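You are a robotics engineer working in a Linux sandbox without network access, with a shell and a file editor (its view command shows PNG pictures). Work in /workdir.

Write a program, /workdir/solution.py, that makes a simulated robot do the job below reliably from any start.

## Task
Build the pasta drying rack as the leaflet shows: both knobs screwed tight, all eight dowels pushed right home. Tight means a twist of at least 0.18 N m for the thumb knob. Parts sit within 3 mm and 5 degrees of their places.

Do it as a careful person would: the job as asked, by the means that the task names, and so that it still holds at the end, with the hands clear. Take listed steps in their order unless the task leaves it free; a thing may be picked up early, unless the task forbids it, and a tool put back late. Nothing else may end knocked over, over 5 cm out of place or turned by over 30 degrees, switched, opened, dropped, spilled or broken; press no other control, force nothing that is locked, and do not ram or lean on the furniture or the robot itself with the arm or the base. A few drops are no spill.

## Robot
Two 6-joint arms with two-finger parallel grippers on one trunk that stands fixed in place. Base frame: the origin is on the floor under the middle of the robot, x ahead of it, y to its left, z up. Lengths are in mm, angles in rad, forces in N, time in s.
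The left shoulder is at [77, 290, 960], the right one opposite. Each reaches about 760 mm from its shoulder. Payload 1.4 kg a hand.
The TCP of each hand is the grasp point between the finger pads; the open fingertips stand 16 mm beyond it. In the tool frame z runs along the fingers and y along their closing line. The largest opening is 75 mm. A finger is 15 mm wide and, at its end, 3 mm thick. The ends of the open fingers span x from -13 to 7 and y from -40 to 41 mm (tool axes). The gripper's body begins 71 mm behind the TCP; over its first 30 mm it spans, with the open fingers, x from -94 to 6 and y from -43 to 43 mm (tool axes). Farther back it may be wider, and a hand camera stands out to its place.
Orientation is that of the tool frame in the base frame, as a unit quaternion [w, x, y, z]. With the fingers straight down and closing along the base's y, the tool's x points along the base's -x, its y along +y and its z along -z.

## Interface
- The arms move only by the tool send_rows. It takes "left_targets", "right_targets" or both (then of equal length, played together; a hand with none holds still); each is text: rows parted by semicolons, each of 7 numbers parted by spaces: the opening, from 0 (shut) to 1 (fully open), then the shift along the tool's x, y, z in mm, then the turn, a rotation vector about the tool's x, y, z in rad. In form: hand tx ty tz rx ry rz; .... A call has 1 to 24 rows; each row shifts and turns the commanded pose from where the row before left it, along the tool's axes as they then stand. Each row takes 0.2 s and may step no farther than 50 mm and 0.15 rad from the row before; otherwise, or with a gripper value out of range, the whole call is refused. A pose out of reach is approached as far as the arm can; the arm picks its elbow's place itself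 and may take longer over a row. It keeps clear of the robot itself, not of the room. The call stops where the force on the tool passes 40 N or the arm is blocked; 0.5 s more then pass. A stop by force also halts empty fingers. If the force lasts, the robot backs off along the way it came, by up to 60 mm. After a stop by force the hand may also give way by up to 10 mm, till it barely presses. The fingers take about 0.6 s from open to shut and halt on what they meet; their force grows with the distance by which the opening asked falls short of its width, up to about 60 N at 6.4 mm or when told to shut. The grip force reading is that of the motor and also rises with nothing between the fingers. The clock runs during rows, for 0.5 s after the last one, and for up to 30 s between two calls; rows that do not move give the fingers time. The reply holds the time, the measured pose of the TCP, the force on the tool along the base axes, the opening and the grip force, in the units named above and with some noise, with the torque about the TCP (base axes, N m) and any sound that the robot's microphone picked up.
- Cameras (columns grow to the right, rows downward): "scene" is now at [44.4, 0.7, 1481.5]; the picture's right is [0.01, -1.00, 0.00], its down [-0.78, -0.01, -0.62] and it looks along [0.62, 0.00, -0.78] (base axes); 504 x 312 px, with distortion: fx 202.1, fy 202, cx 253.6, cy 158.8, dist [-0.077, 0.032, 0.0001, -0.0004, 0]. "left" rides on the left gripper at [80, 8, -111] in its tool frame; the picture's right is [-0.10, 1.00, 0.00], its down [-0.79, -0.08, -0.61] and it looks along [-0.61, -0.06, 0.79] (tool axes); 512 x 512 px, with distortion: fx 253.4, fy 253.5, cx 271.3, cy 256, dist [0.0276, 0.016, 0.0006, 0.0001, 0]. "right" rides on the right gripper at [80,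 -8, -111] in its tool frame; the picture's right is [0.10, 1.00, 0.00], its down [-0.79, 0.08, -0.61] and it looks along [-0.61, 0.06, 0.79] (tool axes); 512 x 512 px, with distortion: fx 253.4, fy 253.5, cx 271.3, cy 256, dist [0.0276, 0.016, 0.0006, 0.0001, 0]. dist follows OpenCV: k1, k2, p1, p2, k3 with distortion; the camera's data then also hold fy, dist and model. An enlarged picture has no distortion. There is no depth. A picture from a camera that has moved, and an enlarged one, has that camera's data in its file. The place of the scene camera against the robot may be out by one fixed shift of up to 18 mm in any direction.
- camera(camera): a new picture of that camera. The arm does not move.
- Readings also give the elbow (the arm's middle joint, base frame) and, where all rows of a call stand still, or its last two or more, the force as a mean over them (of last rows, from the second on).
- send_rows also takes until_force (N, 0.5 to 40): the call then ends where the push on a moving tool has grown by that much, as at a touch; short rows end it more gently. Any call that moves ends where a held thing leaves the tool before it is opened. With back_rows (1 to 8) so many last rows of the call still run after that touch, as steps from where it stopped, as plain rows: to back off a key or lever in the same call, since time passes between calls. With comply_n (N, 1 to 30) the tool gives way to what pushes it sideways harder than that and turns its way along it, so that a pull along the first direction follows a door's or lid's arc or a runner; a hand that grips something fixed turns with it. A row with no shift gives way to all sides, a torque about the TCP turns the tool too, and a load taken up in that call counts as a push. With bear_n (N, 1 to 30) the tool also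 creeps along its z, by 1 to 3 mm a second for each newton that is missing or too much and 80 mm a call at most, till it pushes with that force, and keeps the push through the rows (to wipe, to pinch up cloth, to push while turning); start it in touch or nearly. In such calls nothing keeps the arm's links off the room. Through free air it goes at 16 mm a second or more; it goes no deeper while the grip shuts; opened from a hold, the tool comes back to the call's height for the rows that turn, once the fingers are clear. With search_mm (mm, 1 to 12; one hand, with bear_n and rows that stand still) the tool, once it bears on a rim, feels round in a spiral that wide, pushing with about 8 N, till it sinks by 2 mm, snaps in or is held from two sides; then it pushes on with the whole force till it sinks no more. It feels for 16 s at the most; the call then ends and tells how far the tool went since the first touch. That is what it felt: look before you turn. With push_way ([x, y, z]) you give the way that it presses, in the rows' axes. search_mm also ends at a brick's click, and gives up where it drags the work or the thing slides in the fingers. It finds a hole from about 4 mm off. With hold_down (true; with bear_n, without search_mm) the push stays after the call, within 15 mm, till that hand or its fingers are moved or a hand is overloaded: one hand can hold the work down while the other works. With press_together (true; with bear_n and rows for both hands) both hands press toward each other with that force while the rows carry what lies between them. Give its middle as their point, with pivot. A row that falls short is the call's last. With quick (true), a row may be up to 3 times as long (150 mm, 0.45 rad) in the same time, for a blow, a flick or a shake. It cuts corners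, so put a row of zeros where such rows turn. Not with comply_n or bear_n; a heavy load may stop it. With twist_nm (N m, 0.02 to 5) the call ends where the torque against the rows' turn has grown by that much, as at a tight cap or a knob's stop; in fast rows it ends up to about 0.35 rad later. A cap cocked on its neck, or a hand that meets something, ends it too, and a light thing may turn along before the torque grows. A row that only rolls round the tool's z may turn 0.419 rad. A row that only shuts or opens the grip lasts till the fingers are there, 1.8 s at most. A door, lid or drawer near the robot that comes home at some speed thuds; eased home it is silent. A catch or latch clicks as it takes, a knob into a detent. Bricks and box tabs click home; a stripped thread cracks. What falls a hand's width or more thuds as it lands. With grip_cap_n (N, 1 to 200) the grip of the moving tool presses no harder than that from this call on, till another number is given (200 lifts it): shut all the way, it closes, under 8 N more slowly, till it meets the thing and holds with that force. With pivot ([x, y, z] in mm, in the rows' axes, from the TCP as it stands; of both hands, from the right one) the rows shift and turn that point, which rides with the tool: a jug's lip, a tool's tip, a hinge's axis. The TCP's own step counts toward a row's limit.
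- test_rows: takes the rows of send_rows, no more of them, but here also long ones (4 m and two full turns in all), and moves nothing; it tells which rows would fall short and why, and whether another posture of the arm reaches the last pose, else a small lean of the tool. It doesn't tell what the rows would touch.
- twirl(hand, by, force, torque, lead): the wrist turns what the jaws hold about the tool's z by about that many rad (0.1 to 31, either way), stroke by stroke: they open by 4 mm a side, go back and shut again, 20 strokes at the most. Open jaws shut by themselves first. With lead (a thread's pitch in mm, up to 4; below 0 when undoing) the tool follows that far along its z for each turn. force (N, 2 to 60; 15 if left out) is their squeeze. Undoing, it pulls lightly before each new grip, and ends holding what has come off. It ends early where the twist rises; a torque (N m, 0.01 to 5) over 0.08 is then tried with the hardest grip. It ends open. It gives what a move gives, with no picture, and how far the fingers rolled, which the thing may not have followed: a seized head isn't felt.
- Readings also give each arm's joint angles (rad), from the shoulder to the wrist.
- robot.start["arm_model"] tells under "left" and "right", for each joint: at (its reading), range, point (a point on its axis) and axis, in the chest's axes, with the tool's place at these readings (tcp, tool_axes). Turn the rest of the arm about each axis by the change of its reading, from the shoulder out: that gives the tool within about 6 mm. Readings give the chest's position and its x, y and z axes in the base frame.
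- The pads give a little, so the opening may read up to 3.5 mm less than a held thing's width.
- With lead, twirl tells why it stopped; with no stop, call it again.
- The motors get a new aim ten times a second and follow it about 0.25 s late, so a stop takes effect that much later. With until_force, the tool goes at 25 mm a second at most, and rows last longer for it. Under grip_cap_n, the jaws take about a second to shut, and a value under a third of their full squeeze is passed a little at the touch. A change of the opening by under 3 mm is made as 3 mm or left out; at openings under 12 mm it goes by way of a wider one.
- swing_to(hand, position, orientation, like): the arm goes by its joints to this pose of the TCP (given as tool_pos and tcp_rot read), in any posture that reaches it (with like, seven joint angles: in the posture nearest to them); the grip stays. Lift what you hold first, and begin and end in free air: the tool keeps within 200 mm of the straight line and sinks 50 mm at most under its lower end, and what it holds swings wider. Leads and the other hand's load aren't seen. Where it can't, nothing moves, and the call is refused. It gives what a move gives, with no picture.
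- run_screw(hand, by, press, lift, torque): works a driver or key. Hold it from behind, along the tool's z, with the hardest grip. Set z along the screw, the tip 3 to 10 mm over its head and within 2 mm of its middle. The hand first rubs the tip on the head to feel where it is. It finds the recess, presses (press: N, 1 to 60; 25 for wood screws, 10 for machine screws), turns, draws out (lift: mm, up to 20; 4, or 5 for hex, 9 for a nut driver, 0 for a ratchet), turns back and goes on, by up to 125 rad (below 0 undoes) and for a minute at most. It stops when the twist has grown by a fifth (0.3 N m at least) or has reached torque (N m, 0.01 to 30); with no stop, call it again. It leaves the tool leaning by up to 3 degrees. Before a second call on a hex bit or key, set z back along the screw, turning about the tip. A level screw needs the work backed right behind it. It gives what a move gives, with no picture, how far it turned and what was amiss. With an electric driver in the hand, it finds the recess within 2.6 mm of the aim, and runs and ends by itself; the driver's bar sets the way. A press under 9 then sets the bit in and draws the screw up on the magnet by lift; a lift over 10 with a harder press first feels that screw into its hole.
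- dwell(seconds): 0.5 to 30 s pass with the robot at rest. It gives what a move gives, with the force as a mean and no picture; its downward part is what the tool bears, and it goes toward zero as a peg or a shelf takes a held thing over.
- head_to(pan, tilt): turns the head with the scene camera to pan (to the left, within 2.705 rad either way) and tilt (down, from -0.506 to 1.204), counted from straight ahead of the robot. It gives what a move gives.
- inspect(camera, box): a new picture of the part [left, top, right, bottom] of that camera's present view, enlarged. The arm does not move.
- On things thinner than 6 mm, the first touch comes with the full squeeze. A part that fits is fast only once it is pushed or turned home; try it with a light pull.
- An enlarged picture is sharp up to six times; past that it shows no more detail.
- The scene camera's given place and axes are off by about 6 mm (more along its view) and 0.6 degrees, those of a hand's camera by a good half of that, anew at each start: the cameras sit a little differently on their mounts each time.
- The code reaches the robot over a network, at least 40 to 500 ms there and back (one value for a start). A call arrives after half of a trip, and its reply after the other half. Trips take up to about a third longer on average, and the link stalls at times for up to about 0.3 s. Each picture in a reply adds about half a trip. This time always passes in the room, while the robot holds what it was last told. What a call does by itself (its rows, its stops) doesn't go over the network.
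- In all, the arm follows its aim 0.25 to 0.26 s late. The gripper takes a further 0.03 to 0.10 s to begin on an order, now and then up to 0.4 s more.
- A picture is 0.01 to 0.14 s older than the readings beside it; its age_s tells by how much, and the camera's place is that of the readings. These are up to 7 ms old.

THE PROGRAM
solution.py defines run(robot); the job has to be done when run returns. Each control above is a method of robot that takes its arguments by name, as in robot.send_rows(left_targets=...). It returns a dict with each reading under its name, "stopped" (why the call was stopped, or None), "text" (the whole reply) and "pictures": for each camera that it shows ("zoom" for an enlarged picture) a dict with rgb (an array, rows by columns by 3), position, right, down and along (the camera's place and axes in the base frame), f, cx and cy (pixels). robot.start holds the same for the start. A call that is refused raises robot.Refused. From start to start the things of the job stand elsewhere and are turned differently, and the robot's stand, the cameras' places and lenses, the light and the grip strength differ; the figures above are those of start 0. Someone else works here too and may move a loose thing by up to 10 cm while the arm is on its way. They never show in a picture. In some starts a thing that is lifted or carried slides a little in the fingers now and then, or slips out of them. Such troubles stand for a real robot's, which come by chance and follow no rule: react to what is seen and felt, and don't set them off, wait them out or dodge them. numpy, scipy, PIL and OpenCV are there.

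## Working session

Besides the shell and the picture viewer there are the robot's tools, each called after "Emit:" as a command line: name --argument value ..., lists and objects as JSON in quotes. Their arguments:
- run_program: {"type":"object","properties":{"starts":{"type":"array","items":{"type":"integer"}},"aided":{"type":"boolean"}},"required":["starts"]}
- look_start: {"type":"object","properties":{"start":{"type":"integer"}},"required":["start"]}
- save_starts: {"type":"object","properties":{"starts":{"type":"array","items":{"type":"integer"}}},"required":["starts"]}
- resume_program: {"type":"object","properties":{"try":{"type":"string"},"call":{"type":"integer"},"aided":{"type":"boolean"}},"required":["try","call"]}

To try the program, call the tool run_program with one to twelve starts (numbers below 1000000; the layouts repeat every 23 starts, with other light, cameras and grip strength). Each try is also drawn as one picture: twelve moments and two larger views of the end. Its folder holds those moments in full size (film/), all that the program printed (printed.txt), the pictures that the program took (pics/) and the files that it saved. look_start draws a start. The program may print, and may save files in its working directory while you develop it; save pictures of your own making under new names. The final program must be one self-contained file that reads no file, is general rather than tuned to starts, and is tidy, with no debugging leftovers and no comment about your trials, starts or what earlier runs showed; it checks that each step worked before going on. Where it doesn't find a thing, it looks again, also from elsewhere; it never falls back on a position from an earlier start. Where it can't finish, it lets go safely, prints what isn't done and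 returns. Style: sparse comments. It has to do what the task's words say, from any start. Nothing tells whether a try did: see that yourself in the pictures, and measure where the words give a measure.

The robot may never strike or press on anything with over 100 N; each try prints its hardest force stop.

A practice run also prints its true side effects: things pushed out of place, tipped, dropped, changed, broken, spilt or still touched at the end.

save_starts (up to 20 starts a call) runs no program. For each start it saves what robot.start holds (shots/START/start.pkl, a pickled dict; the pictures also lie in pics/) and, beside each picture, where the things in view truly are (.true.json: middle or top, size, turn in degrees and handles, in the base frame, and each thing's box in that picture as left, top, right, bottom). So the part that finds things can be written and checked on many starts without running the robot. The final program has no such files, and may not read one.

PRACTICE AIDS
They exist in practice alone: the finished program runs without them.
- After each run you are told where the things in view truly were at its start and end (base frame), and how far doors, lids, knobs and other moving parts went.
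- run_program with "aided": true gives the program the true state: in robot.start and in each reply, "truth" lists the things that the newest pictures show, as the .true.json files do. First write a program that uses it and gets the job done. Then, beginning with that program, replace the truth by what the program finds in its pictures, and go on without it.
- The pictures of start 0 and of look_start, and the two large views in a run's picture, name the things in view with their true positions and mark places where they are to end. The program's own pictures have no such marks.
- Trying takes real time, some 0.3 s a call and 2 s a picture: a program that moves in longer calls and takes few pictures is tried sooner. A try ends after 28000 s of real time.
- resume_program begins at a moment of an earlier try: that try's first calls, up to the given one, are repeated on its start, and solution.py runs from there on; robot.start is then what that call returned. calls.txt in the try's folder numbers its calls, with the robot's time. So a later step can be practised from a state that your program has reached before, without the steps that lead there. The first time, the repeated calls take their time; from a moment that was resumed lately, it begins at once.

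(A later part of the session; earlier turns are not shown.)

```bash
cd /workdir/src; cat a_geometry.py b_shapes.py c_picture.py d_model.py
```

```text
import cv2
import numpy as np
from scipy.sparse.csgraph import dijkstra
from scipy.spatial import ConvexHull
from scipy.spatial.distance import cdist
from scipy.spatial.transform import Rotation

EX, EY, EZ = np.eye(3)
DEG = np.pi / 180


def unit(v):
    v = np.asarray(v, float)
    return v / np.maximum(np.linalg.norm(v, axis=-1, keepdims=True), 1e-9)


def skew(v):
    return np.array([[0, -v[2], v[1]], [v[2], 0, -v[0]], [-v[1], v[0], 0]], float)


def rot(v):
    return cv2.Rodrigues(np.asarray(v, float).reshape(3, 1))[0]


def rotvec(R):
    w = np.array([R[2, 1] - R[1, 2], R[0, 2] - R[2, 0], R[1, 0] - R[0, 1]]) / 2
    s, c = np.linalg.norm(w), (np.trace(R) - 1) / 2
    if s > 1e-6:
        return w * np.arctan2(s, c) / s
    return w if c > 0 else cv2.Rodrigues(R)[0].ravel()


def from_quaternion(q):
    q = unit(q)
    K = skew(q[1:])
    return np.eye(3) + 2 * q[0] * K + 2 * K @ K


def orthonormal(M):
    u, _, vt = np.linalg.svd(np.asarray(M, float))
    return u @ vt


def pose(R=None, p=(0, 0, 0)):
    X = np.eye(4)
    if R is not None:
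        X[:3, :3] = R
    X[:3, 3] = p
    return X


def shift(*p):
    return pose(None, p[0] if len(p) == 1 else p)


def flat(p, yaw=0.0):
    return pose(rot(EZ * yaw), p)


def turn_about(point, w):
    R = rot(w)
    return pose(R, point - R @ point)


def inv(X):
    return pose(X[:3, :3].T, -X[:3, :3].T @ X[:3, 3])


def apply(X, P):
    return np.asarray(P, float) @ X[:3, :3].T + X[:3, 3]


def adjoint(X):
    """Maps a twist (shift, turn) in the axes of X to one about the origin of the outer frame."""
    A = np.zeros((6, 6))
    A[:3, :3] = A[3:, 3:] = X[:3, :3]
    A[:3, 3:] = skew(X[:3, 3]) @ X[:3, :3]
    return A


def gap(A, B):
    """Shift and turn that lead from pose A to pose B, in the outer axes."""
    return B[:3, 3] - A[:3, 3], rotvec(B[:3, :3] @ A[:3, :3].T)


def between(A, B, t):
    d, w = gap(A, B)
    return pose(rot(w * t) @ A[:3, :3], A[:3, 3] + d * t)


def heading(X):
    return np.arctan2(X[1, 0], X[0, 0])


def wrap(angle, period):
    return (angle + period / 2) % period - period / 2


def lean(X):
    return np.arccos(np.clip(X[2, 2], -1, 1))


def tool_axes(yaw, pitch, roll=0.0):
    """Fingers along the heading yaw and pitch below level; at roll 0 they close level, camera beneath."""
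    return rot(EZ * yaw) @ rot(EY * (pitch + np.pi / 2)) @ rot(EZ * roll)


def corners(lo, hi):
    return np.array([[x, y, z] for x in (lo[0], hi[0]) for y in (lo[1], hi[1]) for z in (lo[2], hi[2])], float)


def planes_of(points):
    return np.unique(ConvexHull(points).equations.round(5), axis=0)


def box_planes(lo, hi):
    return np.vstack([np.c_[np.eye(3), -np.asarray(hi, float)], np.c_[-np.eye(3), np.asarray(lo, float)]])


def behind(P, eye, planes, grow):
    """Which points the convex solid, grown by so much, hides from the eye."""
    at_p = P @ planes[:, :3].T + planes[:, 3] - grow
    rate = (planes[:, :3] @ eye + planes[:, 3] - grow) - at_p
    t = -at_p / np.where(np.abs(rate) < 1e-9, 1e-9, rate)
    enter = np.where(rate < 0, t, 0).max(1)
    leave = np.where(rate >= 0, t, 1).min(1)
    return leave > np.maximum(enter, 0)


def box_distance(P, X, lo, hi):
    """Signed distance of points from a box that stands at pose X."""
    p = (P - X[:3, 3]) @ X[:3, :3]
    d = np.maximum(lo - p, p - hi)
    return np.linalg.norm(np.maximum(d, 0), axis=-1) + np.minimum(d.max(-1), 0)
from a_geometry import *

# Sizes of the kit in mm.
BOARD = np.array([320.0, 840.0, 12.0])
FOOT = np.array([250.0, 120.0, 20.0])
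BEAM = np.array([240.0, 44.0, 30.0])
POST_SPAN = 100.0
SOCKET, BEVEL = 16.4, 0.7
TENON, POST_TOP, STUD_TOP = 18.0, 188.0, 224.0
HOLES = (63.0, 21.0, -21.0, -63.0)
DOWEL_R, DOWEL_HALF, DOWEL_REST, HOLE_DEPTH, CHAMFER = 6.0, 75.0, 14.0, 20.0, 1.5
KNOB_H, THREAD_TURNS = 17.0, 5.5


class Edges:
    """Collects outline samples: place, direction, way into the surface, the model's own doubt, and the edge's number."""

    def __init__(self, eye, step):
        self.eye, self.step, self.rows = eye, step, []

    def add(self, P, along, inward, doubt):
        row = np.zeros((len(P), 11))
        row[:, :3], row[:, 3:6], row[:, 6:9], row[:, 9:] = P, along, inward, (doubt, len(self.rows))
        self.rows.append(row)

    def points(self, a, b):
        n = int(np.clip(np.linalg.norm(b - a) / self.step, 2, 400))
        return a + (b - a) * ((np.arange(n) + 0.5) / n)[:, None]

    def line(self, a, b, inward, doubt=0.1):
        a, b = np.asarray(a, float), np.asarray(b, float)
        self.add(self.points(a, b), unit(b - a), inward, doubt)

    def box(self, lo, hi, round_r=0.0, keep=lambda axis, middle: True, doubt=0.1):
        ends, E = np.array([lo, hi], float), np.eye(3)
        for axis in range(3):
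            i, j = (axis + 1) % 3, (axis + 2) % 3
            for si in (0, 1):
                for sj in (0, 1):
                    a, b = ends.copy()
                    a[i] = b[i] = ends[si, i]
                    a[j] = b[j] = ends[sj, j]
                    ni, nj = E[i] * (2 * si - 1), E[j] * (2 * sj - 1)
                    sight = self.eye - a
                    sees_i, sees_j = sight @ ni > 0, sight @ nj > 0
                    if not (sees_i or sees_j) or not keep(axis, (a + b) / 2):
                        continue
                    if sees_i and sees_j:
                        out, extra = unit(ni + nj), round_r * 0.4
                    else:
                        out, extra = unit(np.cross(E[axis], sight)), 0.0
                        out = out * np.sign(out @ (ni + nj))
                    inset = (out - ni - nj) * round_r
                    self.line(a + inset, b + inset, -out if sees_i != sees_j else nj - ni, doubt + extra)

    def ring(self, centre, normal, radius, hole=False, doubt=0.1, far_side=False):
        """The rim of a round face, or of a hole in a face; from behind, a face shows only its near half."""
        centre, normal = np.asarray(centre, float), np.asarray(normal, float)
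        facing = (self.eye - centre) @ normal > 0
        if hole and not facing:
            return
        u = unit(np.cross(normal, [0.3, 0.5, 0.8]))
        n = int(np.clip(2 * np.pi * radius / self.step, 12, 120))
        t = np.arange(n)[:, None] * 2 * np.pi / n
        out = u * np.cos(t) + np.cross(normal, u) * np.sin(t)
        if far_side or not facing:
            toward = unit(np.cross(normal, np.cross(self.eye - centre, normal)))
            out = out[out @ toward * (-1 if facing else 1) > 0.25]
        inward = out if hole else -out if facing else -normal
        self.add(centre + out * radius, np.cross(normal, out), inward, doubt)

    def rod(self, a, b, radius, doubt=0.1):
        a, b = np.asarray(a, float), np.asarray(b, float)
        axis = unit(b - a)
        sight = self.eye - a
        sight = sight - axis * (sight @ axis)
        c = min(radius / max(np.linalg.norm(sight), 1e-6), 1.0)
        for side in (-1, 1):
            out = unit(sight) * c + side * np.cross(axis, unit(sight)) * np.sqrt(1 - c * c)
            self.line(a + out * radius, b + out * radius, -out, doubt)


class Shape:
    """Boxes serve for clearance, solids for hiding, outline() for fitting to pictures.

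    A part goes to its seat along way; its tips meet their counterparts when it is depth short of home.
    There it keeps some play (mm and degrees) about its pivot.
    """
    colour, boxes, solids, exposed, weight, middle = None, (), (), False, 0.0, (0, 0, 0)
    width, opening, way, depth, tips = 0.0, 0.0, -EZ, 0.0, [(0, 0, 0)]
    pivot, play = (0, 0, 0), ((0.1, 0.1, 0.3), (0.3, 0.3, 0))

    def __init__(self):
        self.boxes = [(np.array(lo, float), np.array(hi, float)) for lo, hi in self.boxes]
        self.solids = self.solids or [box_planes(lo, hi) for lo, hi in self.boxes]
        self.corners = np.vstack([corners(lo, hi) for lo, hi in self.boxes])

    def outline(self, e):
        pass

    def centre_line(self, near):
        """Points of it that end midway between the pads when it is gripped near there."""
        return [near * EX + EX * along for along in (-5, 5)]

    def balls(self):
        found = []
        for lo, hi in self.boxes:
            cell = np.clip(np.min(hi - lo), 8, 16)
            count = np.ceil((hi - lo) / cell - 0.01).astype(int)
            size = (hi - lo) / count
            grid = np.stack(np.meshgrid(*map(np.arange, count), indexing="ij"), -1).reshape(-1, 3)
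            found.append(np.c_[lo + (grid + 0.5) * size, np.full(len(grid), size.max() * 0.55)])
        return np.vstack(found)


def prism(axis, start, end, radius):
    t = np.arange(12) * np.pi / 6
    planes = np.zeros((14, 4))
    planes[:12, (axis + 1) % 3], planes[:12, (axis + 2) % 3], planes[:12, 3] = np.cos(t), np.sin(t), -radius * 0.96
    planes[12:, axis], planes[12:, 3] = (1, -1), (-end, start)
    return planes


class Board(Shape):
    """Origin in the middle of its top; x points away from the robot."""
    colour = "blue"
    boxes = [(-BOARD * [0.5, 0.5, 1], BOARD * [0.5, 0.5, 0])]

    def outline(self, e):
        for s in (-1, 1):
            x, y = s * BOARD[0] / 2, s * BOARD[1] / 2
            e.line([x, 40 - BOARD[1] / 2, 0], [x, BOARD[1] / 2 - 40, 0], -s * EX, 0.8)
            e.line([40 - BOARD[0] / 2, y, 0], [BOARD[0] / 2 - 40, y, 0], -s * EY, 0.8)


class Foot(Shape):
    """Origin in its middle; x runs along it."""
    colour = "red"
    boxes = [(-FOOT / 2, FOOT / 2)]

    def outline(self, e):
        e.box(-FOOT / 2, FOOT / 2)
        if e.eye[2] > FOOT[2] / 2:
            for x in (-POST_SPAN, POST_SPAN):
                for out in (EX, -EX, EY, -EY):
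                    middle = np.array([x, 0, FOOT[2] / 2]) + out * (SOCKET / 2 + BEVEL)
                    sight = e.eye - middle
                    if sight @ (EZ - out) > 0:
                        middle = middle + (sight / sight[2] - out - EZ) * BEVEL
                    half = np.cross(EZ, out) * SOCKET * 0.42
                    e.line(middle - half, middle + half, out, 0.2)


class Beam(Shape):
    """Origin in its middle; x runs along it, z along the studs' holes."""
    colour, weight, width, opening = "red", 1.8, BEAM[1], 62.0
    depth, tips = STUD_TOP - POST_TOP, [(x, 0, -BEAM[2] / 2) for x in (-POST_SPAN, POST_SPAN)]
    pivot, play = (0, 0, TENON - POST_TOP - BEAM[2] / 2), ((0.3, 0.3, 0.15), (0.25, 0.05, 0.3))
    boxes = [(-BEAM / 2, BEAM / 2)]

    def outline(self, e):
        e.box(-BEAM / 2, BEAM / 2)
        for s in (-1, 1):
            for x in HOLES:
                e.ring([x, s * BEAM[1] / 2, 0], s * EY, 7.0, hole=True, doubt=0.45)
            for x in (-POST_SPAN, POST_SPAN):
                e.ring([x, 0, s * BEAM[2] / 2], s * EZ, 3.3, hole=True)


class Post(Shape):
    """Origin at the tenon's end; z runs up to the stud."""
    colour, weight, middle, width, opening, depth = "wood", 0.7, (0, 0, 105), 24.0, 50.0, TENON
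    pivot, play = (0, 0, TENON), ((0.2, 0.2, 0.1), (0.15, 0.15, 0.8))
    boxes = [((-8, -8, 0), (8, 8, TENON)), ((-12, -12, TENON), (12, 12, POST_TOP)),
             ((-3, -3, POST_TOP), (3, 3, STUD_TOP))]
    solids = [box_planes((-7.6, -7.6, 0.3), (7.6, 7.6, TENON)),
              box_planes((-11.4, -11.4, TENON + 0.6), (11.4, 11.4, POST_TOP - 0.6)), prism(2, POST_TOP, STUD_TOP - 1, 2.6)]

    def centre_line(self, near):
        return [near * EZ + EZ * along for along in (-5, 5)]

    def outline(self, e):
        e.box(*self.boxes[0], 0.8, lambda axis, middle: middle[2] < TENON - 1)
        e.box(*self.boxes[1], 1.5)
        e.rod(EZ * (POST_TOP + 2), EZ * (STUD_TOP - 1.5), 2.8, 0.25)


class Dowel(Shape):
    """Origin in its middle; x runs along it."""
    colour, weight, width, opening = "wood", 0.1, 2 * DOWEL_R, 30.0
    way, depth, tips = EX, HOLE_DEPTH, [(DOWEL_HALF, 0, 0)]
    pivot, play = (DOWEL_HALF - HOLE_DEPTH / 2, 0, 0), ((0.3, 0.2, 0.2), (0, 1.8, 1.8))
    boxes = [((-DOWEL_HALF, -DOWEL_R, -DOWEL_R), (DOWEL_HALF, DOWEL_R, DOWEL_R))]
    solids = [prism(0, CHAMFER - DOWEL_HALF, DOWEL_HALF - CHAMFER, DOWEL_R - 0.2)]

    def outline(self, e):
        e.rod(EX * (2 - DOWEL_HALF), EX * (DOWEL_HALF - 2), DOWEL_R)
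        for s in (-1, 1):
            facing = unit(e.eye - s * EX * DOWEL_HALF)[0] * s
            back = CHAMFER * (abs(facing) > 0.7)
            e.ring(s * EX * (DOWEL_HALF - back), s * EX, DOWEL_R - CHAMFER + back, doubt=0.15, far_side=facing > 0)


class Knob(Shape):
    """Origin in the middle of its underside."""
    colour, weight, middle, width, opening = "dark", 0.1, (0, 0, 8), 31.0, 50.0
    boxes = [((-15, -15, 0), (15, 15, KNOB_H))]
    solids = [prism(2, 0.3, 13, 14.3), prism(2, 13, KNOB_H - 0.3, 11.4)]

    def centre_line(self, near):
        return [EZ * 2, EZ * 12]

    def outline(self, e):
        e.ring(EZ * KNOB_H, EZ, 11.6, doubt=0.3)
        e.ring(EZ * 13.5, EZ, 14.6, doubt=0.4)
        e.ring(EZ * 0, -EZ, 15.2, doubt=0.6)
        e.rod(EZ * 1, EZ * 12, 15.4, 0.6)


class Fingers(Shape):
    """The open fingers as their own camera sees them, in the tool frame."""
    colour, exposed = "dark", True
    boxes = [((-30, -40, -40), (6, 40, 16))]

    def outline(self, e):
        for s in (-1, 1):
            for a, b, inward in (((8.55, 39.3, 8.7), (8.55, 41.9, -6), -s * EY), ((8.55, 43.5, -15), (8.55, 53.85, -40), -s * EY),
                                 ((-10.4, 37.13, 7), (-32.9, 37.13, -26), EX)):
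                e.line(np.multiply(a, (1, s, 1)), np.multiply(b, (1, s, 1)), inward, 0.05)


class Holder(Shape):
    boxes = [((-16.5, -16.5, 0), (16.5, 16.5, 16))]


class Rest(Shape):
    boxes = [((-57, -22, 0), (-47, 22, 12)), ((47, -22, 0), (57, 22, 12))]
from b_shapes import *

BOARD_HUE = np.array([-0.19, 0.18])


def soft(x):
    return 1 / (1 + np.exp(-np.clip(x, -20, 20)))


def hues(rgb, cast=(0.0, 0.0)):
    log = np.log(rgb + 5)
    return log[..., 0] - log[..., 1] - cast[0], log[..., 2] - log[..., 1] - cast[1]


def likeness(rgb, colour, cast):
    """How well pixels suit a material, from 0 to 1."""
    u, v = hues(rgb, cast)
    if colour == "blue":
        return soft((v - u - 0.16) / 0.04)
    if colour == "red":
        return soft((u - 0.17) / 0.04) * soft((u + 0.9 * v - 0.03) / 0.03)
    if colour == "wood":
        return soft((u - v - 0.33) / 0.05) * soft((0.04 - u - 0.9 * v) / 0.03)
    if colour == "grey":
        return soft((0.2 - u + v) / 0.04) * soft((0.16 + u - v) / 0.04)
    return soft((105 - rgb.max(-1)) / 9) * soft((0.42 - u + v) / 0.05) * soft((0.36 + u - v) / 0.05)


def colour_cast(rgb):
    """The camera's cast, judged from the largest bluish patch, which is the board."""
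    smooth = cv2.blur(rgb, (3, 3))
    u, v = hues(smooth)
    mask = (v - u > 0.09) & (smooth[..., 1] > 70) & (smooth.max(-1) < 250)
    count, labels, stats, _ = cv2.connectedComponentsWithStats(mask.astype(np.uint8), connectivity=4)
    if count < 2 or stats[1:, 4].max() < 1500:
        return None
    mask = labels == 1 + stats[1:, 4].argmax()
    mask &= v - u >= np.median((v - u)[mask])
< truncated lines 410-495 >
...urn self.P.copy(), [(owner.value.copy(), owner.parent) for owner in self.owners]

    def restore(self, snapshot):
        self.P = snapshot[0].copy()
        for owner, (value, parent) in zip(self.owners, snapshot[1]):
            owner.value, owner.parent = value.copy(), parent
        self.version += 1

    def root(self):
        scale = np.sqrt(np.diag(self.P) + 1e-14)
        w, V = np.linalg.eigh(self.P / np.outer(scale, scale))
        return scale[:, None] * V * np.sqrt(np.maximum(w, 0))

    def measure(self, H, residual, sigma):
        H = np.atleast_2d(H)
        gain = self.P @ H.T @ np.linalg.inv(H @ self.P @ H.T + np.eye(len(H)) * sigma ** 2)
        self.correct(gain @ np.atleast_1d(residual))
        self.P -= gain @ H @ self.P
        self.P = (self.P + self.P.T) / 2


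def spread(shifts, degrees):
    return np.r_[np.broadcast_to(shifts, 3), np.broadcast_to(degrees, 3) * DEG]


class Body:
    """A rigid thing whose pose is held relative to what carries it."""

    def __init__(self, filt, parent, local, sigmas, shape=None, name=""):
        self.filter, self.parent, self.value, self.shape, self.name = filt, parent, local.copy(), shape, name
        self.index = filt.add(self, sigmas)
        self.cast, self.known, self.fitted = np.zeros(2), True, False

    def correct(self, d):
        self.value = self.value @ pose(rot(d[3:]), d[:3])

    def pose(self):
        return self.value if self.parent is None else self.parent.pose() @ self.value

    def point(self, *p):
        return apply(self.pose(), p or (0, 0, 0))

    def jacobian(self):
        J = np.zeros((6, len(self.filter.P))) if self.parent is None else self.parent.jacobian()
        J[:, self.index] += adjoint(self.pose())
        return J

    def carried_by(self, other):
        return other in (self, self.parent) or (isinstance(self.parent, Body) and self.parent.carried_by(other))

    def is_known(self):
        return self.known and (not isinstance(self.parent, Body) or self.parent.is_known())

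    def relabel(self, symmetry):
        """Turns its own axes by one of its symmetries."""
        A, P = adjoint(inv(symmetry)), self.filter.P
        P[self.index, :] = A @ P[self.index, :]
        P[:, self.index] = P[:, self.index] @ A.T
        self.value = self.value @ symmetry

    def attach(self, parent):
        X, P = self.pose(), self.filter.P
        rows = adjoint(inv(X)) @ (self.jacobian() - parent.jacobian())
        P[self.index, :] = rows @ P
        P[:, self.index] = P @ rows.T
        self.parent, self.value = parent, inv(parent.pose()) @ X

    def place(self, parent, local, sigmas):
        """Forgets what was known of its pose."""
        P = self.filter.P
        P[self.index, :] = P[:, self.index] = 0
        P[self.index, self.index] = np.diag(np.square(sigmas))
        self.parent, self.value, self.known = parent, local.copy(), True

    def loosen(self, sigmas, frame=None):
        """Admits that it may have moved; sigmas count in its own axes or in those of a pose in the base frame."""
        A = np.eye(6) if frame is None else adjoint(inv(self.pose()) @ frame)
        self.filter.P[self.index, self.index] += A @ np.diag(np.square(sigmas)) @ A.T

    def pin(self, point, way, level, sigma):
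        """Tells the filter where one of its points lies along a direction of what carries it."""
        local_way = self.value[:3, :3].T @ way
        H = np.zeros(len(self.filter.P))
        H[self.index] = np.r_[local_way, np.cross(point, local_way)]
        self.filter.measure(H, level - apply(self.value, point) @ way, sigma)

    def rows_against(self, other, point):
        """How one of its points moves relative to another body with the filter's errors, in the base axes."""
        J = self.jacobian() - other.jacobian()
        return J[:3] - skew(self.point(*point)) @ J[3:]


FINGER = [
    [(6, 0, 16), (-7, 0, 16), (6, 2.5, 16), (-7, 2.5, 16), (6, 0, -7), (-29, 0, -7), (6, 7.5, -7), (-24, 7.5, -7)],
    [(6, 0, -7), (-29, 0, -7), (6, 7.5, -7), (-24, 7.5, -7), (7, 0, -52), (-62, 0, -52), (7, 23.5, -52), (-55, 23.5, -52)],
    corners((-94, 0, -68), (8, 23.5, -48)),
]
FINGER_BALLS = np.array([
    (3.5, 1.4, 13.5, 2.4), (-4.5, 1.4, 13.5, 2.4), (3, 2, 7, 3), (-3, 2, 7, 3), (-11, 2, 7, 3), (2, 3, -1, 3.8), (-8, 3, -1, 3.8),
    (-18, 3, -1, 3.8), (1, 4.5, -10, 5), (-12, 4.5, -10, 5), (-25, 4.5, -10, 5), (-1, 7, -22, 7.5), (-16, 7, -22, 7.5),
    (-31, 7, -22, 7.5), (-3, 10, -38, 10.5), (-24, 10, -38, 10.5), (-45, 10, -38, 10.5), (-5, 12, -56, 13),
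    (-30, 12, -56, 13), (-56, 12, -56, 13), (-82, 12, -58, 13)])
PALM = ((-94, -46, -101), (9, 46, -58))
HAND_BALLS = np.array(
    [(x, y, z, 17) for x in (-80, -56, -30, -6) for y in (-31, -10, 10, 31) for z in (-73, -88)]
    + [(-44, 0, z, 37) for z in (-115, -140, -166)] + [(x, 0, -119, 12) for x in (0, 15, 30, 45, 60)] + [(86, 0, -119, 26)], float)
MASSES = (1.4, 1.0, 0.45, 0.4, 0.75)
STIFFNESS = np.array([80, 80, 80, 10, 10, 10.0])
FRICTION = 0.6 * DEG


class Arm:
    """Kinematics of one arm, with its joint offsets, sag, base play and a little unexplained wander."""
    WANDER = np.array([0.07, 0.05, 0.05, 0.09, 0.14, 0.2]) * DEG

    def __init__(self, filt, start, side):
        self.filter, self.side, self.sign = filt, side, 1 if side == "right" else -1
        self.parent = self.held = None
        model = start["arm_model"][side]
        chest = pose(orthonormal(np.array(start["chest axes"]).T), start["chest position"])
        self.at, self.range = np.array(model["at"])[JOINTS], np.array(model["range"])[JOINTS]
        self.points = apply(chest, np.array(model["point"])[JOINTS])
        self.axes = unit(np.array(model["axis"])[JOINTS] @ chest[:3, :3].T)
        self.tool = chest @ pose(orthonormal(np.array(model["tool_axes"]).T), model["tcp"])
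        self.value = np.r_[np.zeros(11), 0.04 * DEG, 0.3 * DEG, 0.12 * DEG, np.zeros(6)]
        self.index = filt.add(self, np.r_[5, 5, 5, np.array([0.8, 0.8, 1, 1.5, 1.5, 2, 2, 2, 0.04, 0.3, 0.05]) * DEG, self.WANDER])
        self.measure_links()
        self.q, self.slack, self.width, self.read_pose, self.cached = self.at.copy(), 0.0, FULL_OPEN, self.tool, None
        self.read(start)
        self.aim, self.opening, self.in_step = self.read_pose, min(self.width / FULL_OPEN, 1.0), False
        self.mount = inv(self.tool) @ camera_pose(start["pictures"][side])
        self.camera = Body(filt, self, self.mount, spread((2.1, 2.1, 3.7), 0.25), name=side)
        self.fingers = Body(filt, self, np.eye(4), spread(0.25, 0), Fingers(), "fingers")
        self.finger_solids = [(s, planes_of(np.array(piece, float) * [1, s, 1])) for piece in FINGER for s in (-1, 1)]

    def stand(self):
        """How far the whole arm is truly shifted and tilted from where its readings put it."""
        return shift(self.value[:3]) @ turn_about(self.points[0], np.r_[self.value[3:5], 0])

    def frames(self, Q):
        """Displacement of each link from its place at the start, for rows of joint angles."""
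        Q = np.atleast_2d(Q) - self.at
        G, out = self.stand(), np.empty((len(Q), 6, 4, 4))
        for j in range(6):
            K, t = skew(self.axes[j]), Q[:, j, None, None]
            step = np.zeros((len(Q), 4, 4))
            step[:, :3, :3] = np.eye(3) + np.sin(t) * K + (1 - np.cos(t)) * (K @ K)
            step[:, :3, 3], step[:, 3, 3] = self.points[j] - step[:, :3, :3] @ self.points[j], 1
            out[:, j] = G = G @ step
        return out

    def fk(self, q):
        return self.frames(q)[0, 5] @ self.tool

    def as_read(self, q):
        """The pose that the robot reckons for these joint angles."""
        return inv(self.stand()) @ self.fk(q)

    def motors_for(self, read_pose):
        return self.ik(self.stand() @ read_pose)[0]

    def joints(self, q):
        G = self.frames(q)[0]
        return np.einsum("jab,jb->ja", G[:, :3, :3], self.points) + G[:, :3, 3], np.einsum("jab,jb->ja", G[:, :3, :3], self.axes)

    def measure_links(self):
        zero = np.array([0, 0, np.pi / 2, 0, np.pi / 2, 0])
        P, A = self.joints(zero)
        X, G = self.fk(zero), self.frames(zero)[0]
        self.base = flat(P[0] * [1, 1, 0], np.arctan2(-A[1][0], A[1][1]))
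        wrist = P[5] + A[5] * ((P[4] - P[5]) @ A[5])
        self.wrist_in_tool, self.zero_axes = apply(inv(X), wrist), self.base[:3, :3].T @ X[:3, :3]
        self.shoulder, elbow, bend, tip = apply(inv(self.base), [P[1], P[2], P[3], wrist])[:, ::2]
        self.links = [np.linalg.norm(elbow - self.shoulder), np.linalg.norm(bend - elbow), np.linalg.norm(tip - bend)]
        self.crank = np.arctan2(*(bend - elbow)[::-1])
        runs = [(1, P[1], P[2], 48, 6), (2, P[2] + EZ * 45, P[3], 44, 6), (3, P[3], P[4], 38, 2)]
        self.link_balls = [(j, apply(inv(G[j]), np.linspace(a, b, n)), r) for j, a, b, r, n in runs]
        self.link_solids = [(1, inv(G[1]), box_planes(P[1] - 48, P[2] + 48)), (2, inv(G[2]), box_planes(P[2] - 45, P[3] + 42)),
                            (3, inv(G[3]), box_planes(P[3] - 36, P[4] + 36))]

    def ik(self, X):
        """Joint angles for tool poses (elbow up), and the least margin to a limit in rad; below 0 if out of reach."""
        X = inv(self.stand() @ self.base) @ np.asarray(X)
        R = X[..., :3, :3]
        W = R @ self.wrist_in_tool + X[..., :3, 3]
        yaw = np.arctan2(W[..., 1], W[..., 0])
        M = R @ self.zero_axes.T
        c, s = np.cos(yaw)[..., None], np.sin(yaw)[..., None]
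        ahead, across = c * M[..., 0, :] + s * M[..., 1, :], c * M[..., 1, :] - s * M[..., 0, :]
        dip = np.arctan2(-M[..., 2, 0], ahead[..., 0])
        x = np.hypot(W[..., 0], W[..., 1]) - self.links[2] * np.cos(dip) - self.shoulder[0]
        z = W[..., 2] + self.links[2] * np.sin(dip) - self.shoulder[1]
        a, b = self.links[:2]
        cosine = (x * x + z * z - a * a - b * b) / (2 * a * b)
        bend = np.arccos(np.clip(cosine, -1, 1))
        upper = np.arctan2(x, z) - np.arctan2(b * np.sin(bend), a + b * np.cos(bend))
        elbow = bend + self.crank
        Q = np.stack([self.sign * yaw, upper, elbow, dip + np.pi / 2 - upper - elbow,
                      np.pi / 2 - self.sign * np.arcsin(np.clip(across[..., 0], -1, 1)),
                      self.sign * np.arctan2(-across[..., 2], across[..., 1])], -1)
        room = np.minimum(Q - self.range[:, 0], self.range[:, 1] - Q)
        room[..., 4] -= 0.1
        return Q, np.minimum(room.min(-1), np.where(cosine < 1, (bend - 0.3) / 2, 0.85 - cosine))

    def torques(self, q, force, point):
        P, A = self.joints(q)
        return (A * np.cross(point - P, force)).sum(1) / 1000

    def error_terms(self, q, load=0.0):
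        """The joints' errors are this matrix times the arm's parameters."""
        P, A = self.joints(q)
        centres = np.vstack([(P[1:5] + P[2:6]) / 2, apply(self.fk(q), (-30, 0, -100))])
        torque = np.array([sum(-0.00981 * MASSES[k] * A[j] @ np.cross(centres[k] - P[j], EZ) for k in range(max(j - 1, 0), 5))
                           for j in range(6)]) + load
        big = np.arange(6) < 3
        return np.c_[np.eye(6), (torque - [0, 8, 6, 0, 0, 0]) * big, torque * ~big, np.eye(6)[0] * self.slack, np.eye(6)]

    def errors(self, q, load=0.0):
        return self.error_terms(q, load) @ self.value[5:]

    def load(self):
        """The torques that the surroundings put on the joints, judged from how far these trail their aim."""
        lag = self.lag()
        return -STIFFNESS * (lag - np.clip(lag, -FRICTION, FRICTION))

    def lag(self):
        return self.motors_for(self.aim) - self.motors_for(self.read_pose)

    def read(self, reply):
        self.width = reply[self.side + "_grip_width"]
        self.moved_to(np.array(reply[self.side + "_joint angles"])[JOINTS],
                      pose(from_quaternion(reply[self.side + "_tcp_rot"]), reply[self.side + "_tool_pos"]))

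    def read_camera(self, picture):
        X = camera_pose(picture) @ inv(self.mount)
        self.moved_to(self.q + self.motors_for(X) - self.motors_for(self.read_pose), X)

    def moved_to(self, q, read_pose):
        self.slack = np.clip(self.slack - (q[0] - self.q[0]) / (0.2 * DEG) * (abs(q[0] - self.q[0]) > 0.0015), -1, 1)
        moved = np.abs(q - self.q).max()
        if moved > 0.0025:
            self.wander(np.exp(-0.008 - moved / 0.25))
        self.q, self.read_pose, self.cached = q, read_pose, None

    def wander(self, keep, scale=1.0):
        P, part = self.filter.P, slice(self.index.stop - 6, self.index.stop)
        P[part, :] *= keep
        P[:, part] *= keep
        P[part, part] += np.diag((self.WANDER * scale) ** 2 * (1 - keep ** 2))
        self.value[-6:] *= keep
        self.cached = None

    def correct(self, d):
        self.value = self.value + d

    def state(self):
        if self.cached is None:
            self.cached = {"terms": self.error_terms(self.q, self.load()), "rest": inv(self.as_read(self.q)) @ self.read_pose, "version": None}
        if self.cached["version"] != self.filter.version:
            q = self.q + self.cached["terms"] @ self.value[5:]
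            self.cached.update(version=self.filter.version, q=q, pose=self.fk(q) @ self.cached["rest"], joints=self.joints(q))
        return self.cached

    def pose(self):
        return self.state()["pose"]

    def true_q(self):
        return self.state()["q"]

    def jacobian(self):
        P, A = self.state()["joints"]
        J = np.zeros((6, len(self.filter.P)))
        J[:, self.index] = np.c_[adjoint(shift(P[0]))[:, :5], np.vstack([np.cross(P, A).T, A.T]) @ self.state()["terms"]]
        return J

    def solids(self):
        """Convex pieces as (pose, planes, doubt in mm)."""
        X, G = self.pose(), self.frames(self.true_q())[0]
        half = self.width / 2 if self.held is None else self.held.shape.width / 2 + 1.2
        found = [(X @ shift(0, s * half, 0), planes, 1.5) for s, planes in self.finger_solids]
        found += [(X, box_planes(*PALM), 2), (X @ shift(-44, 0, 0), prism(2, -200, -100, 36), 2)]
        camera = [(X @ shift(0, -4 * self.sign, 0), box_planes((-15, -8, -128), (75, 8, -108)), 0),
                  (self.camera.pose(), box_planes((-14, -14, -27), (14, 14, 1)), 0)]
        return found, camera + [(G[j] @ rest, planes, 3) for j, rest, planes in self.link_solids]

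    def balls(self, Q, width, load=None):
        """Centres (postures, balls, 3) and radii of balls that cover the arm, the hand and its load."""
        G = self.frames(Q)
        fingers = FINGER_BALLS + [0, width / 2, 0, 0]
        hand = np.vstack([HAND_BALLS, fingers, fingers * [1, -1, 1, 1]] + ([] if load is None else [load]))
        groups = self.link_balls + [(5, apply(self.tool, hand[:, :3]), hand[:, 3])]
        centres = [points @ G[:, j, :3, :3].transpose(0, 2, 1) + G[:, j, None, :3, 3] for j, points, _ in groups]
        return np.concatenate(centres, 1), np.concatenate([np.broadcast_to(r, len(points)) for _, points, r in groups])
```

```bash
cd /workdir/src; sed -n 38,200p c_picture.py; sed -n 1,45p d_model.py; cat e_fit.py f_find.py
```

```text
    mask &= v - u >= np.median((v - u)[mask])
    return np.array([np.median(u[mask]), np.median(v[mask])]) - BOARD_HUE * 1.08


def camera_pose(picture):
    return pose(orthonormal(np.array([picture["right"], picture["down"], picture["along"]]).T), picture["position"])


class View:
    def __init__(self, picture, camera):
        self.rgb = np.ascontiguousarray(picture["rgb"], np.float32)
        self.size = np.array(self.rgb.shape[1::-1])
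        self.f = np.array([picture["f"], picture.get("fy") or picture["f"]], float)
        self.c = np.array([picture["cx"], picture["cy"]], float)
        self.dist = np.zeros(5)
        if picture.get("dist") is not None:
            self.dist[:len(picture["dist"])] = picture["dist"][:5]
        self.camera = camera

    def project(self, P):
        """Pixels and depths of points."""
        p = apply(inv(self.camera.pose()), P)
        z = np.maximum(p[..., 2], 1e-3)
        x, y = np.clip(p[..., 0] / z, -50, 50), np.clip(p[..., 1] / z, -50, 50)
        k1, k2, p1, p2, k3 = self.dist
        r = np.minimum(x * x + y * y, 3)
        g = 1 + r * (k1 + r * (k2 + r * k3))
        xy = np.stack([x * g + 2 * p1 * x * y + p2 * (r + 2 * x * x), y * g + p1 * (r + 2 * y * y) + 2 * p2 * x * y], -1)
        return xy * self.f + self.c, p[..., 2]

    def shows(self, P, border=4):
        uv, depth = self.project(P)
        return (depth > 20) & (uv > border).all(-1) & (uv < self.size - 1 - border).all(-1)

    def on_level(self, uv, z):
        K = np.array([[self.f[0], 0, self.c[0]], [0, self.f[1], self.c[1]], [0, 0, 1]])
        xy = cv2.undistortPoints(np.asarray(uv, float).reshape(-1, 1, 2), K, self.dist).reshape(-1, 2)
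        C = self.camera.pose()
        rays = np.c_[xy, np.ones(len(xy))] @ C[:3, :3].T
        return C[:3, 3] + rays * ((z - C[2, 3]) / rays[:, 2])[:, None]

    def sample(self, uv):
        uv = np.clip(uv, -10, 5000).astype(np.float32)
        return cv2.remap(self.rgb, uv[..., 0], uv[..., 1], cv2.INTER_LINEAR, borderMode=cv2.BORDER_REPLICATE)

    def profiles(self, uv, normal, reach, colour):
        """Edge strength along each normal from -reach to reach: raw, and weighed by the colour on the inner side."""
        steps = np.arange(-reach - 3, reach + 4.0)
        tangent = normal[:, ::-1] * [-1, 1]
        rgb = sum(self.sample((uv + k * tangent)[:, None] + steps[:, None] * normal[:, None]) for k in (-2, -1, 0, 1, 2)) / 5
        rise = np.linalg.norm(rgb[:, 4:-2] - rgb[:, 2:-4], axis=2) / 2
        strength = np.maximum(rise - 1.2, 0) / (rgb[:, 3:-3].mean(2) + 25)
        strength = strength / (strength + 0.045)
        inner = rgb[:, 1:-5] if colour != "dark" else rgb[:, :-6]
        suits = likeness(inner, colour, self.camera.cast)
        if colour != "blue":
            suits = np.maximum(suits, 0.6 * soft((45 - inner.max(-1)) / 6))
        if colour in ("red", "wood"):
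            u, v = hues(inner, self.camera.cast)
            suits = np.maximum(suits, 0.5 * soft((u - v - 0.2) / 0.05))
        return rise, strength * (0.3 + 0.7 * suits)
from c_picture import *

JOINTS = [0, 1, 3, 4, 5, 6]
FULL_OPEN = 75.0


class Filter:
    """One Kalman filter for the errors of arms, cameras and parts together."""

    def __init__(self):
        self.P, self.owners, self.version = np.zeros((0, 0)), [], 0

    def add(self, owner, sigmas):
        n, m = len(self.P), len(sigmas)
        self.P = np.pad(self.P, (0, m))
        self.P[n:, n:] = np.diag(np.square(sigmas))
        self.owners.append(owner)
        return slice(n, n + m)

    def correct(self, delta):
        for owner in self.owners:
            owner.correct(delta[owner.index])
        self.version += 1

    def snapshot(self):
        return self.P.copy(), [(owner.value.copy(), owner.parent) for owner in self.owners]

    def restore(self, snapshot):
        self.P = snapshot[0].copy()
        for owner, (value, parent) in zip(self.owners, snapshot[1]):
            owner.value, owner.parent = value.copy(), parent
        self.version += 1

    def root(self):
        scale = np.sqrt(np.diag(self.P) + 1e-14)
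        w, V = np.linalg.eigh(self.P / np.outer(scale, scale))
        return scale[:, None] * V * np.sqrt(np.maximum(w, 0))

    def measure(self, H, residual, sigma):
        H = np.atleast_2d(H)
        gain = self.P @ H.T @ np.linalg.inv(H @ self.P @ H.T + np.eye(len(H)) * sigma ** 2)
        self.correct(gain @ np.atleast_1d(residual))
        self.P -= gain @ H @ self.P
        self.P = (self.P + self.P.T) / 2

from d_model import *

SAMPLE_PX = 7.0


class World:
    """What is known of the robot and the parts, and how pictures improve it."""

    def __init__(self, start):
        self.filter = Filter()
        self.arms = {side: Arm(self.filter, start, side) for side in ("left", "right")}
        self.head = None
        self.bodies = []
        self.rng = np.random.default_rng(0)

    def add(self, name, shape, parent, local, sigmas):
        self.bodies.append(Body(self.filter, parent, local, sigmas, shape, name))
        return self.bodies[-1]

    def read(self, reply):
        for arm in self.arms.values():
            arm.read(reply)

    def occluders(self, camera, without=None):
        found = [(b.pose(), planes, -0.25) for b in self.bodies if b.known and b is not without for planes in b.shape.solids]
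        for arm in self.arms.values():
            hand, rest = arm.solids()
            own = arm.camera is camera
            if arm is not without:
                found += [(X, planes, doubt if own else doubt + 2) for X, planes, doubt in hand + ([] if own else rest)]
        return found

    def hidden(self, eye, P, occluders):
        out = np.zeros(len(P), bool)
        for X, planes, grow in occluders:
            back = inv(X)
            out |= behind(apply(back, P), apply(back, eye), planes, grow)
        return out

    def samples(self, view, bodies):
        """Visible outline samples of the bodies, with their rows in the filter."""
        camera = view.camera
        eye, C, camera_rows = camera.point(), camera.pose(), camera.jacobian()
        parts = []
        for k, body in enumerate(bodies):
            X = body.pose()
            local_eye = apply(inv(X), eye)
            near = max(min(box_distance(local_eye, np.eye(4), lo, hi) for lo, hi in body.shape.boxes), 90)
            edges = Edges(local_eye, SAMPLE_PX * near / view.f[0])
            body.shape.outline(edges)
            if edges.rows:
                rows = np.vstack(edges.rows)
                rows = np.c_[apply(X, rows[:, :3]), rows[:, 3:6] @ X[:3, :3].T, rows[:, 6:9] @ X[:3, :3].T, rows[:, 9:],
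                             np.full(len(rows), k), np.full(len(rows), edges.step)]
                parts.append(rows[view.shows(rows[:, :3])])
        rows = np.vstack(parts + [np.zeros((0, 13))])
        if not bodies[0].shape.exposed:
            rows = rows[~self.hidden(eye, rows[:, :3], self.occluders(camera))]
        P = rows[:, :3]
        uv, depth = view.project(P)
        along = (view.project(P + rows[:, 3:6] * 0.1)[0] - uv) * 10
        normal = unit(along[:, ::-1] * [-1, 1])
        normal *= np.where(((view.project(P + rows[:, 6:9] * 0.1)[0] - uv) * normal).sum(1) > 0, -1, 1)[:, None]
        slope = np.stack([((view.project(P + e * 0.1)[0] - uv) * normal).sum(1) * 10 for e in np.eye(3)], 1)
        twist_rows, owner = np.c_[slope, np.cross(P, slope)], rows[:, 11].astype(int)
        H = np.zeros((len(P), len(self.filter.P)))
        for k in np.unique(owner):
            H[owner == k] = twist_rows[owner == k] @ (bodies[k].jacobian() - camera_rows)
        sigma = np.hypot(0.3, rows[:, 9] * view.f[0] / depth)
        share = np.minimum(np.linalg.norm(along, axis=1) * rows[:, 12] / SAMPLE_PX, 1)
        first = np.diff(rows[:, 10] + 1000 * owner, prepend=-1) != 0
        return {"uv": uv, "normal": normal, "H": H, "sigma": sigma, "share": share, "owner": owner, "first": first}

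    def responses(self, view, bodies, s, reach):
        rise, score = np.zeros((2, len(s["uv"]), 2 * reach + 1), np.float32)
        for k in np.unique(s["owner"]):
            mine = s["owner"] == k
            rise[mine], score[mine] = view.profiles(s["uv"][mine], s["normal"][mine], reach, bodies[k].shape.colour)
        return rise, score

    def search(self, views, bodies, root):
        """A wide search over the likeliest errors; returns the best one in units of the filter's root."""
        sets = [self.samples(view, bodies) for view in views]
        B = np.vstack([s["H"] for s in sets]) @ root
        if len(B) < 8:
            return np.zeros(len(root))
        share = np.concatenate([s["share"] for s in sets])
        _, size, axes = np.linalg.svd(B * np.sqrt(share / share.sum())[:, None], full_matrices=False)
        axes = axes[:int(np.clip((size > 0.35).sum(), 1, 12))]
        B = B @ axes.T
        typical = np.percentile(np.linalg.norm(B, axis=1), 85)
        if typical < 1.0:
            return np.zeros(len(root))
        reach = int(np.clip(3.2 * typical + 3, 6, 110))
        score = np.vstack([self.responses(view, bodies, s, reach)[1] for view, s in zip(views, sets)])
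        score *= (score >= cv2.dilate(score, np.ones((1, 3)))) * share[:, None]
        keep = self.rng.permutation(len(B))[:450]
        B, score, rows = B[keep], score[keep], np.arange(len(keep))
        worth = np.clip(share.sum() / 1.5, 12, 90) / share[keep].sum()
        best, width = np.zeros((1, len(axes))), 1.3
        for _ in range(9):
            blur = max(typical * width * 0.17, 1.0)
            offsets = np.arange(-int(2.5 * blur), int(2.5 * blur) + 1)
            field = np.zeros_like(score)
            for k in offsets[::max(1, int(blur / 4))]:
                wide = cv2.dilate(score, np.ones((1, max(1, int(blur / 4)) | 1))) if blur >= 8 else score
                np.maximum(field, np.roll(wide, k, 1) * np.float32(np.exp(-0.5 * (k / blur) ** 2)), out=field)
            field[:, [0, -1]] = 0
            step = self.rng.standard_normal((1200, len(axes))) * width * self.rng.uniform(0.3, 1.2, (1200, 1))
            step *= self.rng.random(step.shape) < 0.7
            tried = np.vstack([best, best[self.rng.integers(len(best), size=1200)] + step])
            at = np.clip(tried @ B.T + reach + 0.5, 0, 2 * reach).astype(int)
            merit = field[rows, at].sum(1) * worth - 0.3 * (tried ** 2).sum(1)
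            best, width = tried[np.argsort(-merit)[:12]], max(width * 0.62, 0.7 / typical)
        return best[0] @ axes

    def matches(self, view, bodies, reach):
        """Samples with the offset of the nearest good edge and its strength."""
        s = self.samples(view, bodies)
        rise, score = self.responses(view, bodies, s, reach + 1)
        offsets = np.arange(-reach, reach + 1)
        peak = (rise[:, 1:-1] >= rise[:, :-2]) & (rise[:, 1:-1] > rise[:, 2:])
        merit = peak * score[:, 1:-1] * np.exp(-0.5 * (offsets / np.hypot(0.45 * reach, s["sigma"])[:, None]) ** 2)
        at, rows = merit.argmax(1), np.arange(len(merit))
        a, b, c = rise[rows, at], rise[rows, at + 1], rise[rows, at + 2]
        s["offset"] = offsets[at] + np.clip(0.5 * (a - c) / np.minimum(a - 2 * b + c, -1e-6), -0.5, 0.5)
        s["strength"] = score[rows, at + 1] * (merit[rows, at] > 0)
        return s

    def solve(self, views, bodies):
        root = self.filter.root()
        total = self.search(views, bodies, root)
        self.filter.correct(root @ total)
        for reach, slack in ((5, 1.5), (4, 0.8), (3, 0.3), (3, 0.0)):
            sets = [self.matches(view, bodies, reach) for view in views]
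            s = {key: np.concatenate([one[key] for one in sets]) for key in sets[0]}
            B, step = s["H"] @ root, np.zeros(len(root))
            rows, starts = np.c_[B, s["offset"]], np.flatnonzero(s["first"])
            for _ in range(3):
                miss = (s["offset"] - B @ step) / (s["sigma"] + slack)
                weight = 0.25 * s["share"] * np.clip(s["strength"] / 0.5, 0, 1) ** 2 / s["sigma"] ** 2 / (1 + (miss / 1.8) ** 2) ** 2
                # The samples of one edge share a bias as large as their own error.
                pull = np.add.reduceat(rows * weight[:, None], starts)
                give = 1 / (np.add.reduceat(weight, starts) + 1 / s["sigma"][starts] ** 2)
                normal = (rows.T * weight) @ rows - (pull.T * give) @ pull
                A = np.eye(len(root)) + normal[:-1, :-1]
                step = np.linalg.solve(A, normal[:-1, -1] - total)
            self.filter.correct(root @ step)
            total += step
        good = np.clip((s["strength"] - 0.1) / 0.2, 0, 1) * (np.abs(s["offset"] - B @ step) < 0.8 + 1.3 * s["sigma"])
        seen = np.bincount(s["owner"], s["share"], len(bodies))
        agree = np.bincount(s["owner"], s["share"] * good, len(bodies)) / np.maximum(seen, 1e-6)
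        return root @ np.linalg.solve(A, root.T), dict(zip(bodies, zip(agree, seen))), np.linalg.norm(total)

    def fit(self, views, bodies=None, least=0.45):
        """Fits the model to pictures of one moment. Returns (share of outline found, samples in view) for each body."""
        bodies = [b for b in bodies or self.bodies if b.known and b.shape.colour]
        before, report = self.filter.snapshot(), {}
        while bodies:
            P, verdict, self.surprise = self.solve(views, bodies)
            report.update(verdict)
            doubtful = [b for b in bodies if verdict[b][0] < least and verdict[b][1] > 3]
            if not doubtful:
                self.filter.P = P
                break
            self.filter.restore(before)
            worst = min(verdict[b][0] for b in doubtful)
            bodies = [b for b in bodies if verdict[b][1] > 0 and not (b in doubtful and verdict[b][0] < worst + 0.15)]
        return report

    def fit_best(self, views, bodies, changes, edge=3.0):
        """Fits after each of the changes and keeps the best outcome; a later one has to be clearly better."""
        before, best = self.filter.snapshot(), None
        for change in changes:
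            self.filter.restore(before)
            change()
            report = self.fit(views, bodies)
            merit = sum((agree - 0.5) * seen for agree, seen in report.values())
            if best is None or merit > best[0] + edge + 0.02 * abs(best[0]):
                best = merit, report, self.filter.snapshot()
        self.filter.restore(best[2])
        return best[1]
from e_fit import *

CELL, UNSEEN = 2.0, 0.25


def patch(xs, ys, z):
    return [(x, y, z) for x in xs for y in ys]


def slab_pattern(length, width, z, clear=5.0):
    """Points on a flat top, and points round it that should be of another colour."""
    xs, ys = np.linspace(3 - length / 2, length / 2 - 3, 9), np.linspace(3 - width / 2, width / 2 - 3, 3)
    sides = patch(xs, (-width / 2 - clear, width / 2 + clear), z)
    return patch(xs, ys, z), sides + patch((-length / 2 - clear, length / 2 + clear), ys, z) * 2


def disc(radius, z, count=12):
    return [(radius * np.cos(t), radius * np.sin(t), z) for t in np.arange(count) * 2 * np.pi / count]


POST_PATTERN = [(x, 0, z) for x in (-9, 0) for z in (26, 38, 50, 62)], [(0, y, z) for y in (-23, 23) for z in (26, 38, 50)]
HOLDER_PATTERN = patch((-15,), (-12, 0, 12), 10) + patch((-8, 0), (-14, 14), 15)
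REST_PATTERN = patch((-52, 52), (-17, -13, 13, 17), 11)
KNOB_PATTERN = disc(13, 10), disc(24, 9)
KNOB_TOP = disc(7, 16, 6)
HALF_TURN = np.arange(-90, 90, 3.0) * DEG


class Survey:
    """Pictures of the work area laid out as maps seen from above, to be searched for what is not yet known."""

    def __init__(self, world, views, board):
        self.views, self.frame = views, board.pose()
        self.grid = np.stack(np.meshgrid(np.arange(-290, 250, CELL), np.arange(-510, 510, CELL), indexing="ij"), -1)
        self.shape, self.maps = self.grid.shape[:2], {}
        self.free = [self.unexplained(world, view, board) for view in views]

    @staticmethod
    def unexplained(world, view, board):
        free = np.ones(view.rgb.shape[:2], np.uint8)
        for body in world.bodies:
            for lo, hi in body.shape.boxes if body.is_known() and body is not board else ():
                uv, depth = view.project(apply(body.pose(), corners(lo, hi)))
                if depth.min() > 20:
                    cv2.fillConvexPoly(free, cv2.convexHull(np.clip(uv, -3000, 3000).round().astype(np.int32)), 0)
        for arm in world.arms.values():
            centres, radii = arm.balls(arm.true_q(), arm.width)
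            for uv, depth, radius in zip(*view.project(centres[0]), radii):
                if depth > 2 * radius and np.abs(uv).max() < 3000:
                    cv2.circle(free, tuple(uv.round().astype(int).tolist()), int(radius * view.f[0] / depth), 0, -1)
        return free

    def layer(self, colour, z):
        if (colour, z) not in self.maps:
            P = apply(self.frame, np.dstack([self.grid, np.full(self.shape, z)]))
            total, count = np.zeros((2,) + self.shape, np.float32)
            for view, free in zip(self.views, self.free):
                uv, depth = view.project(P)
                uv = np.clip(uv, -10, 5000).astype(np.float32)
                shown = cv2.remap(free, uv[..., 0], uv[..., 1], cv2.INTER_NEAREST) * (depth > 20) * (view.f[0] / np.maximum(depth, 20)) ** 2
                total += shown * likeness(view.sample(uv), colour, view.camera.cast)
                count += shown
            self.maps[colour, z] = np.where(count > 0, total / np.maximum(count, 1e-6), UNSEEN).astype(np.float32)
        return self.maps[colour, z]

    def mean(self, colour, points, yaw=0.0):
        total = np.zeros(self.shape, np.float32)
        for x, y, z in np.array(points) @ rot(EZ * yaw).T:
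            move = np.float32([[1, 0, -round(y / CELL)], [0, 1, -round(x / CELL)]])
            total += cv2.warpAffine(self.layer(colour, round(z)), move, self.shape[::-1], flags=cv2.INTER_NEAREST, borderValue=UNSEEN)
        return total / len(points)

    def at(self, colour, points, X):
        cell = np.round((X[:2, 3] - self.grid[0, 0]) / CELL).astype(int)
        return self.mean(colour, points, heading(X))[tuple(cell)]

    def search(self, colour, inside, outside, yaws=(0.0,), count=1, apart=25.0, bonus=0.0):
        """The best places as (score, pose on the board)."""
        best, turn = np.full(self.shape, -9, np.float32), np.zeros(self.shape)
        for yaw in yaws:
            score = self.mean(colour, inside, yaw) - self.mean(colour, outside, yaw) + bonus
            turn[score > best] = yaw
            best = np.maximum(best, score)
        span, found = np.abs(np.array(inside)).max(0)[:2] + apart, []
        for _ in range(count):
            at = np.unravel_index(best.argmax(), self.shape)
            X = flat(np.r_[self.grid[at], 0], turn[at])
            found.append((float(best[at]), X))
            best[(np.abs((self.grid - self.grid[at]) @ X[:2, :2]) < span).all(-1)] = -9
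        return found


def find_board(view):
    """The board's pose from its blue outline; its known size gives the height."""
    blue = (likeness(cv2.blur(view.rgb, (3, 3)), "blue", view.camera.cast) > 0.5).astype(np.uint8)
    blue = cv2.morphologyEx(blue, cv2.MORPH_OPEN, np.ones((2, 2)))
    count, labels, stats, _ = cv2.connectedComponentsWithStats(blue)
    if count < 2 or stats[1:, 4].max() < 800:
        return None
    eye = view.camera.point()
    level = eye[2] - 700
    clouds = {k: view.on_level(np.argwhere(labels == k)[:, ::-1], level)[:, :2]
              for k in range(1, count) if stats[k, 4] > 0.1 * stats[1:, 4].max()}
    main = clouds[1 + stats[1:, 4].argmax()].mean(0)
    cloud = np.vstack([c for c in clouds.values() if (np.abs(c.mean(0) - main) < BOARD[:2] * [0.5, 0.8]).all()])
    centre, size, angle = cv2.minAreaRect(cloud.astype(np.float32))
    if abs(max(size) / max(min(size), 1) / (BOARD[1] / BOARD[0]) - 1) > 0.12:
        return None
    place = eye + (np.r_[centre, level] - eye) * BOARD[1] / max(size)
    return flat(place, wrap(angle * DEG + (np.pi / 2 if size[0] > size[1] else 0), np.pi))
```

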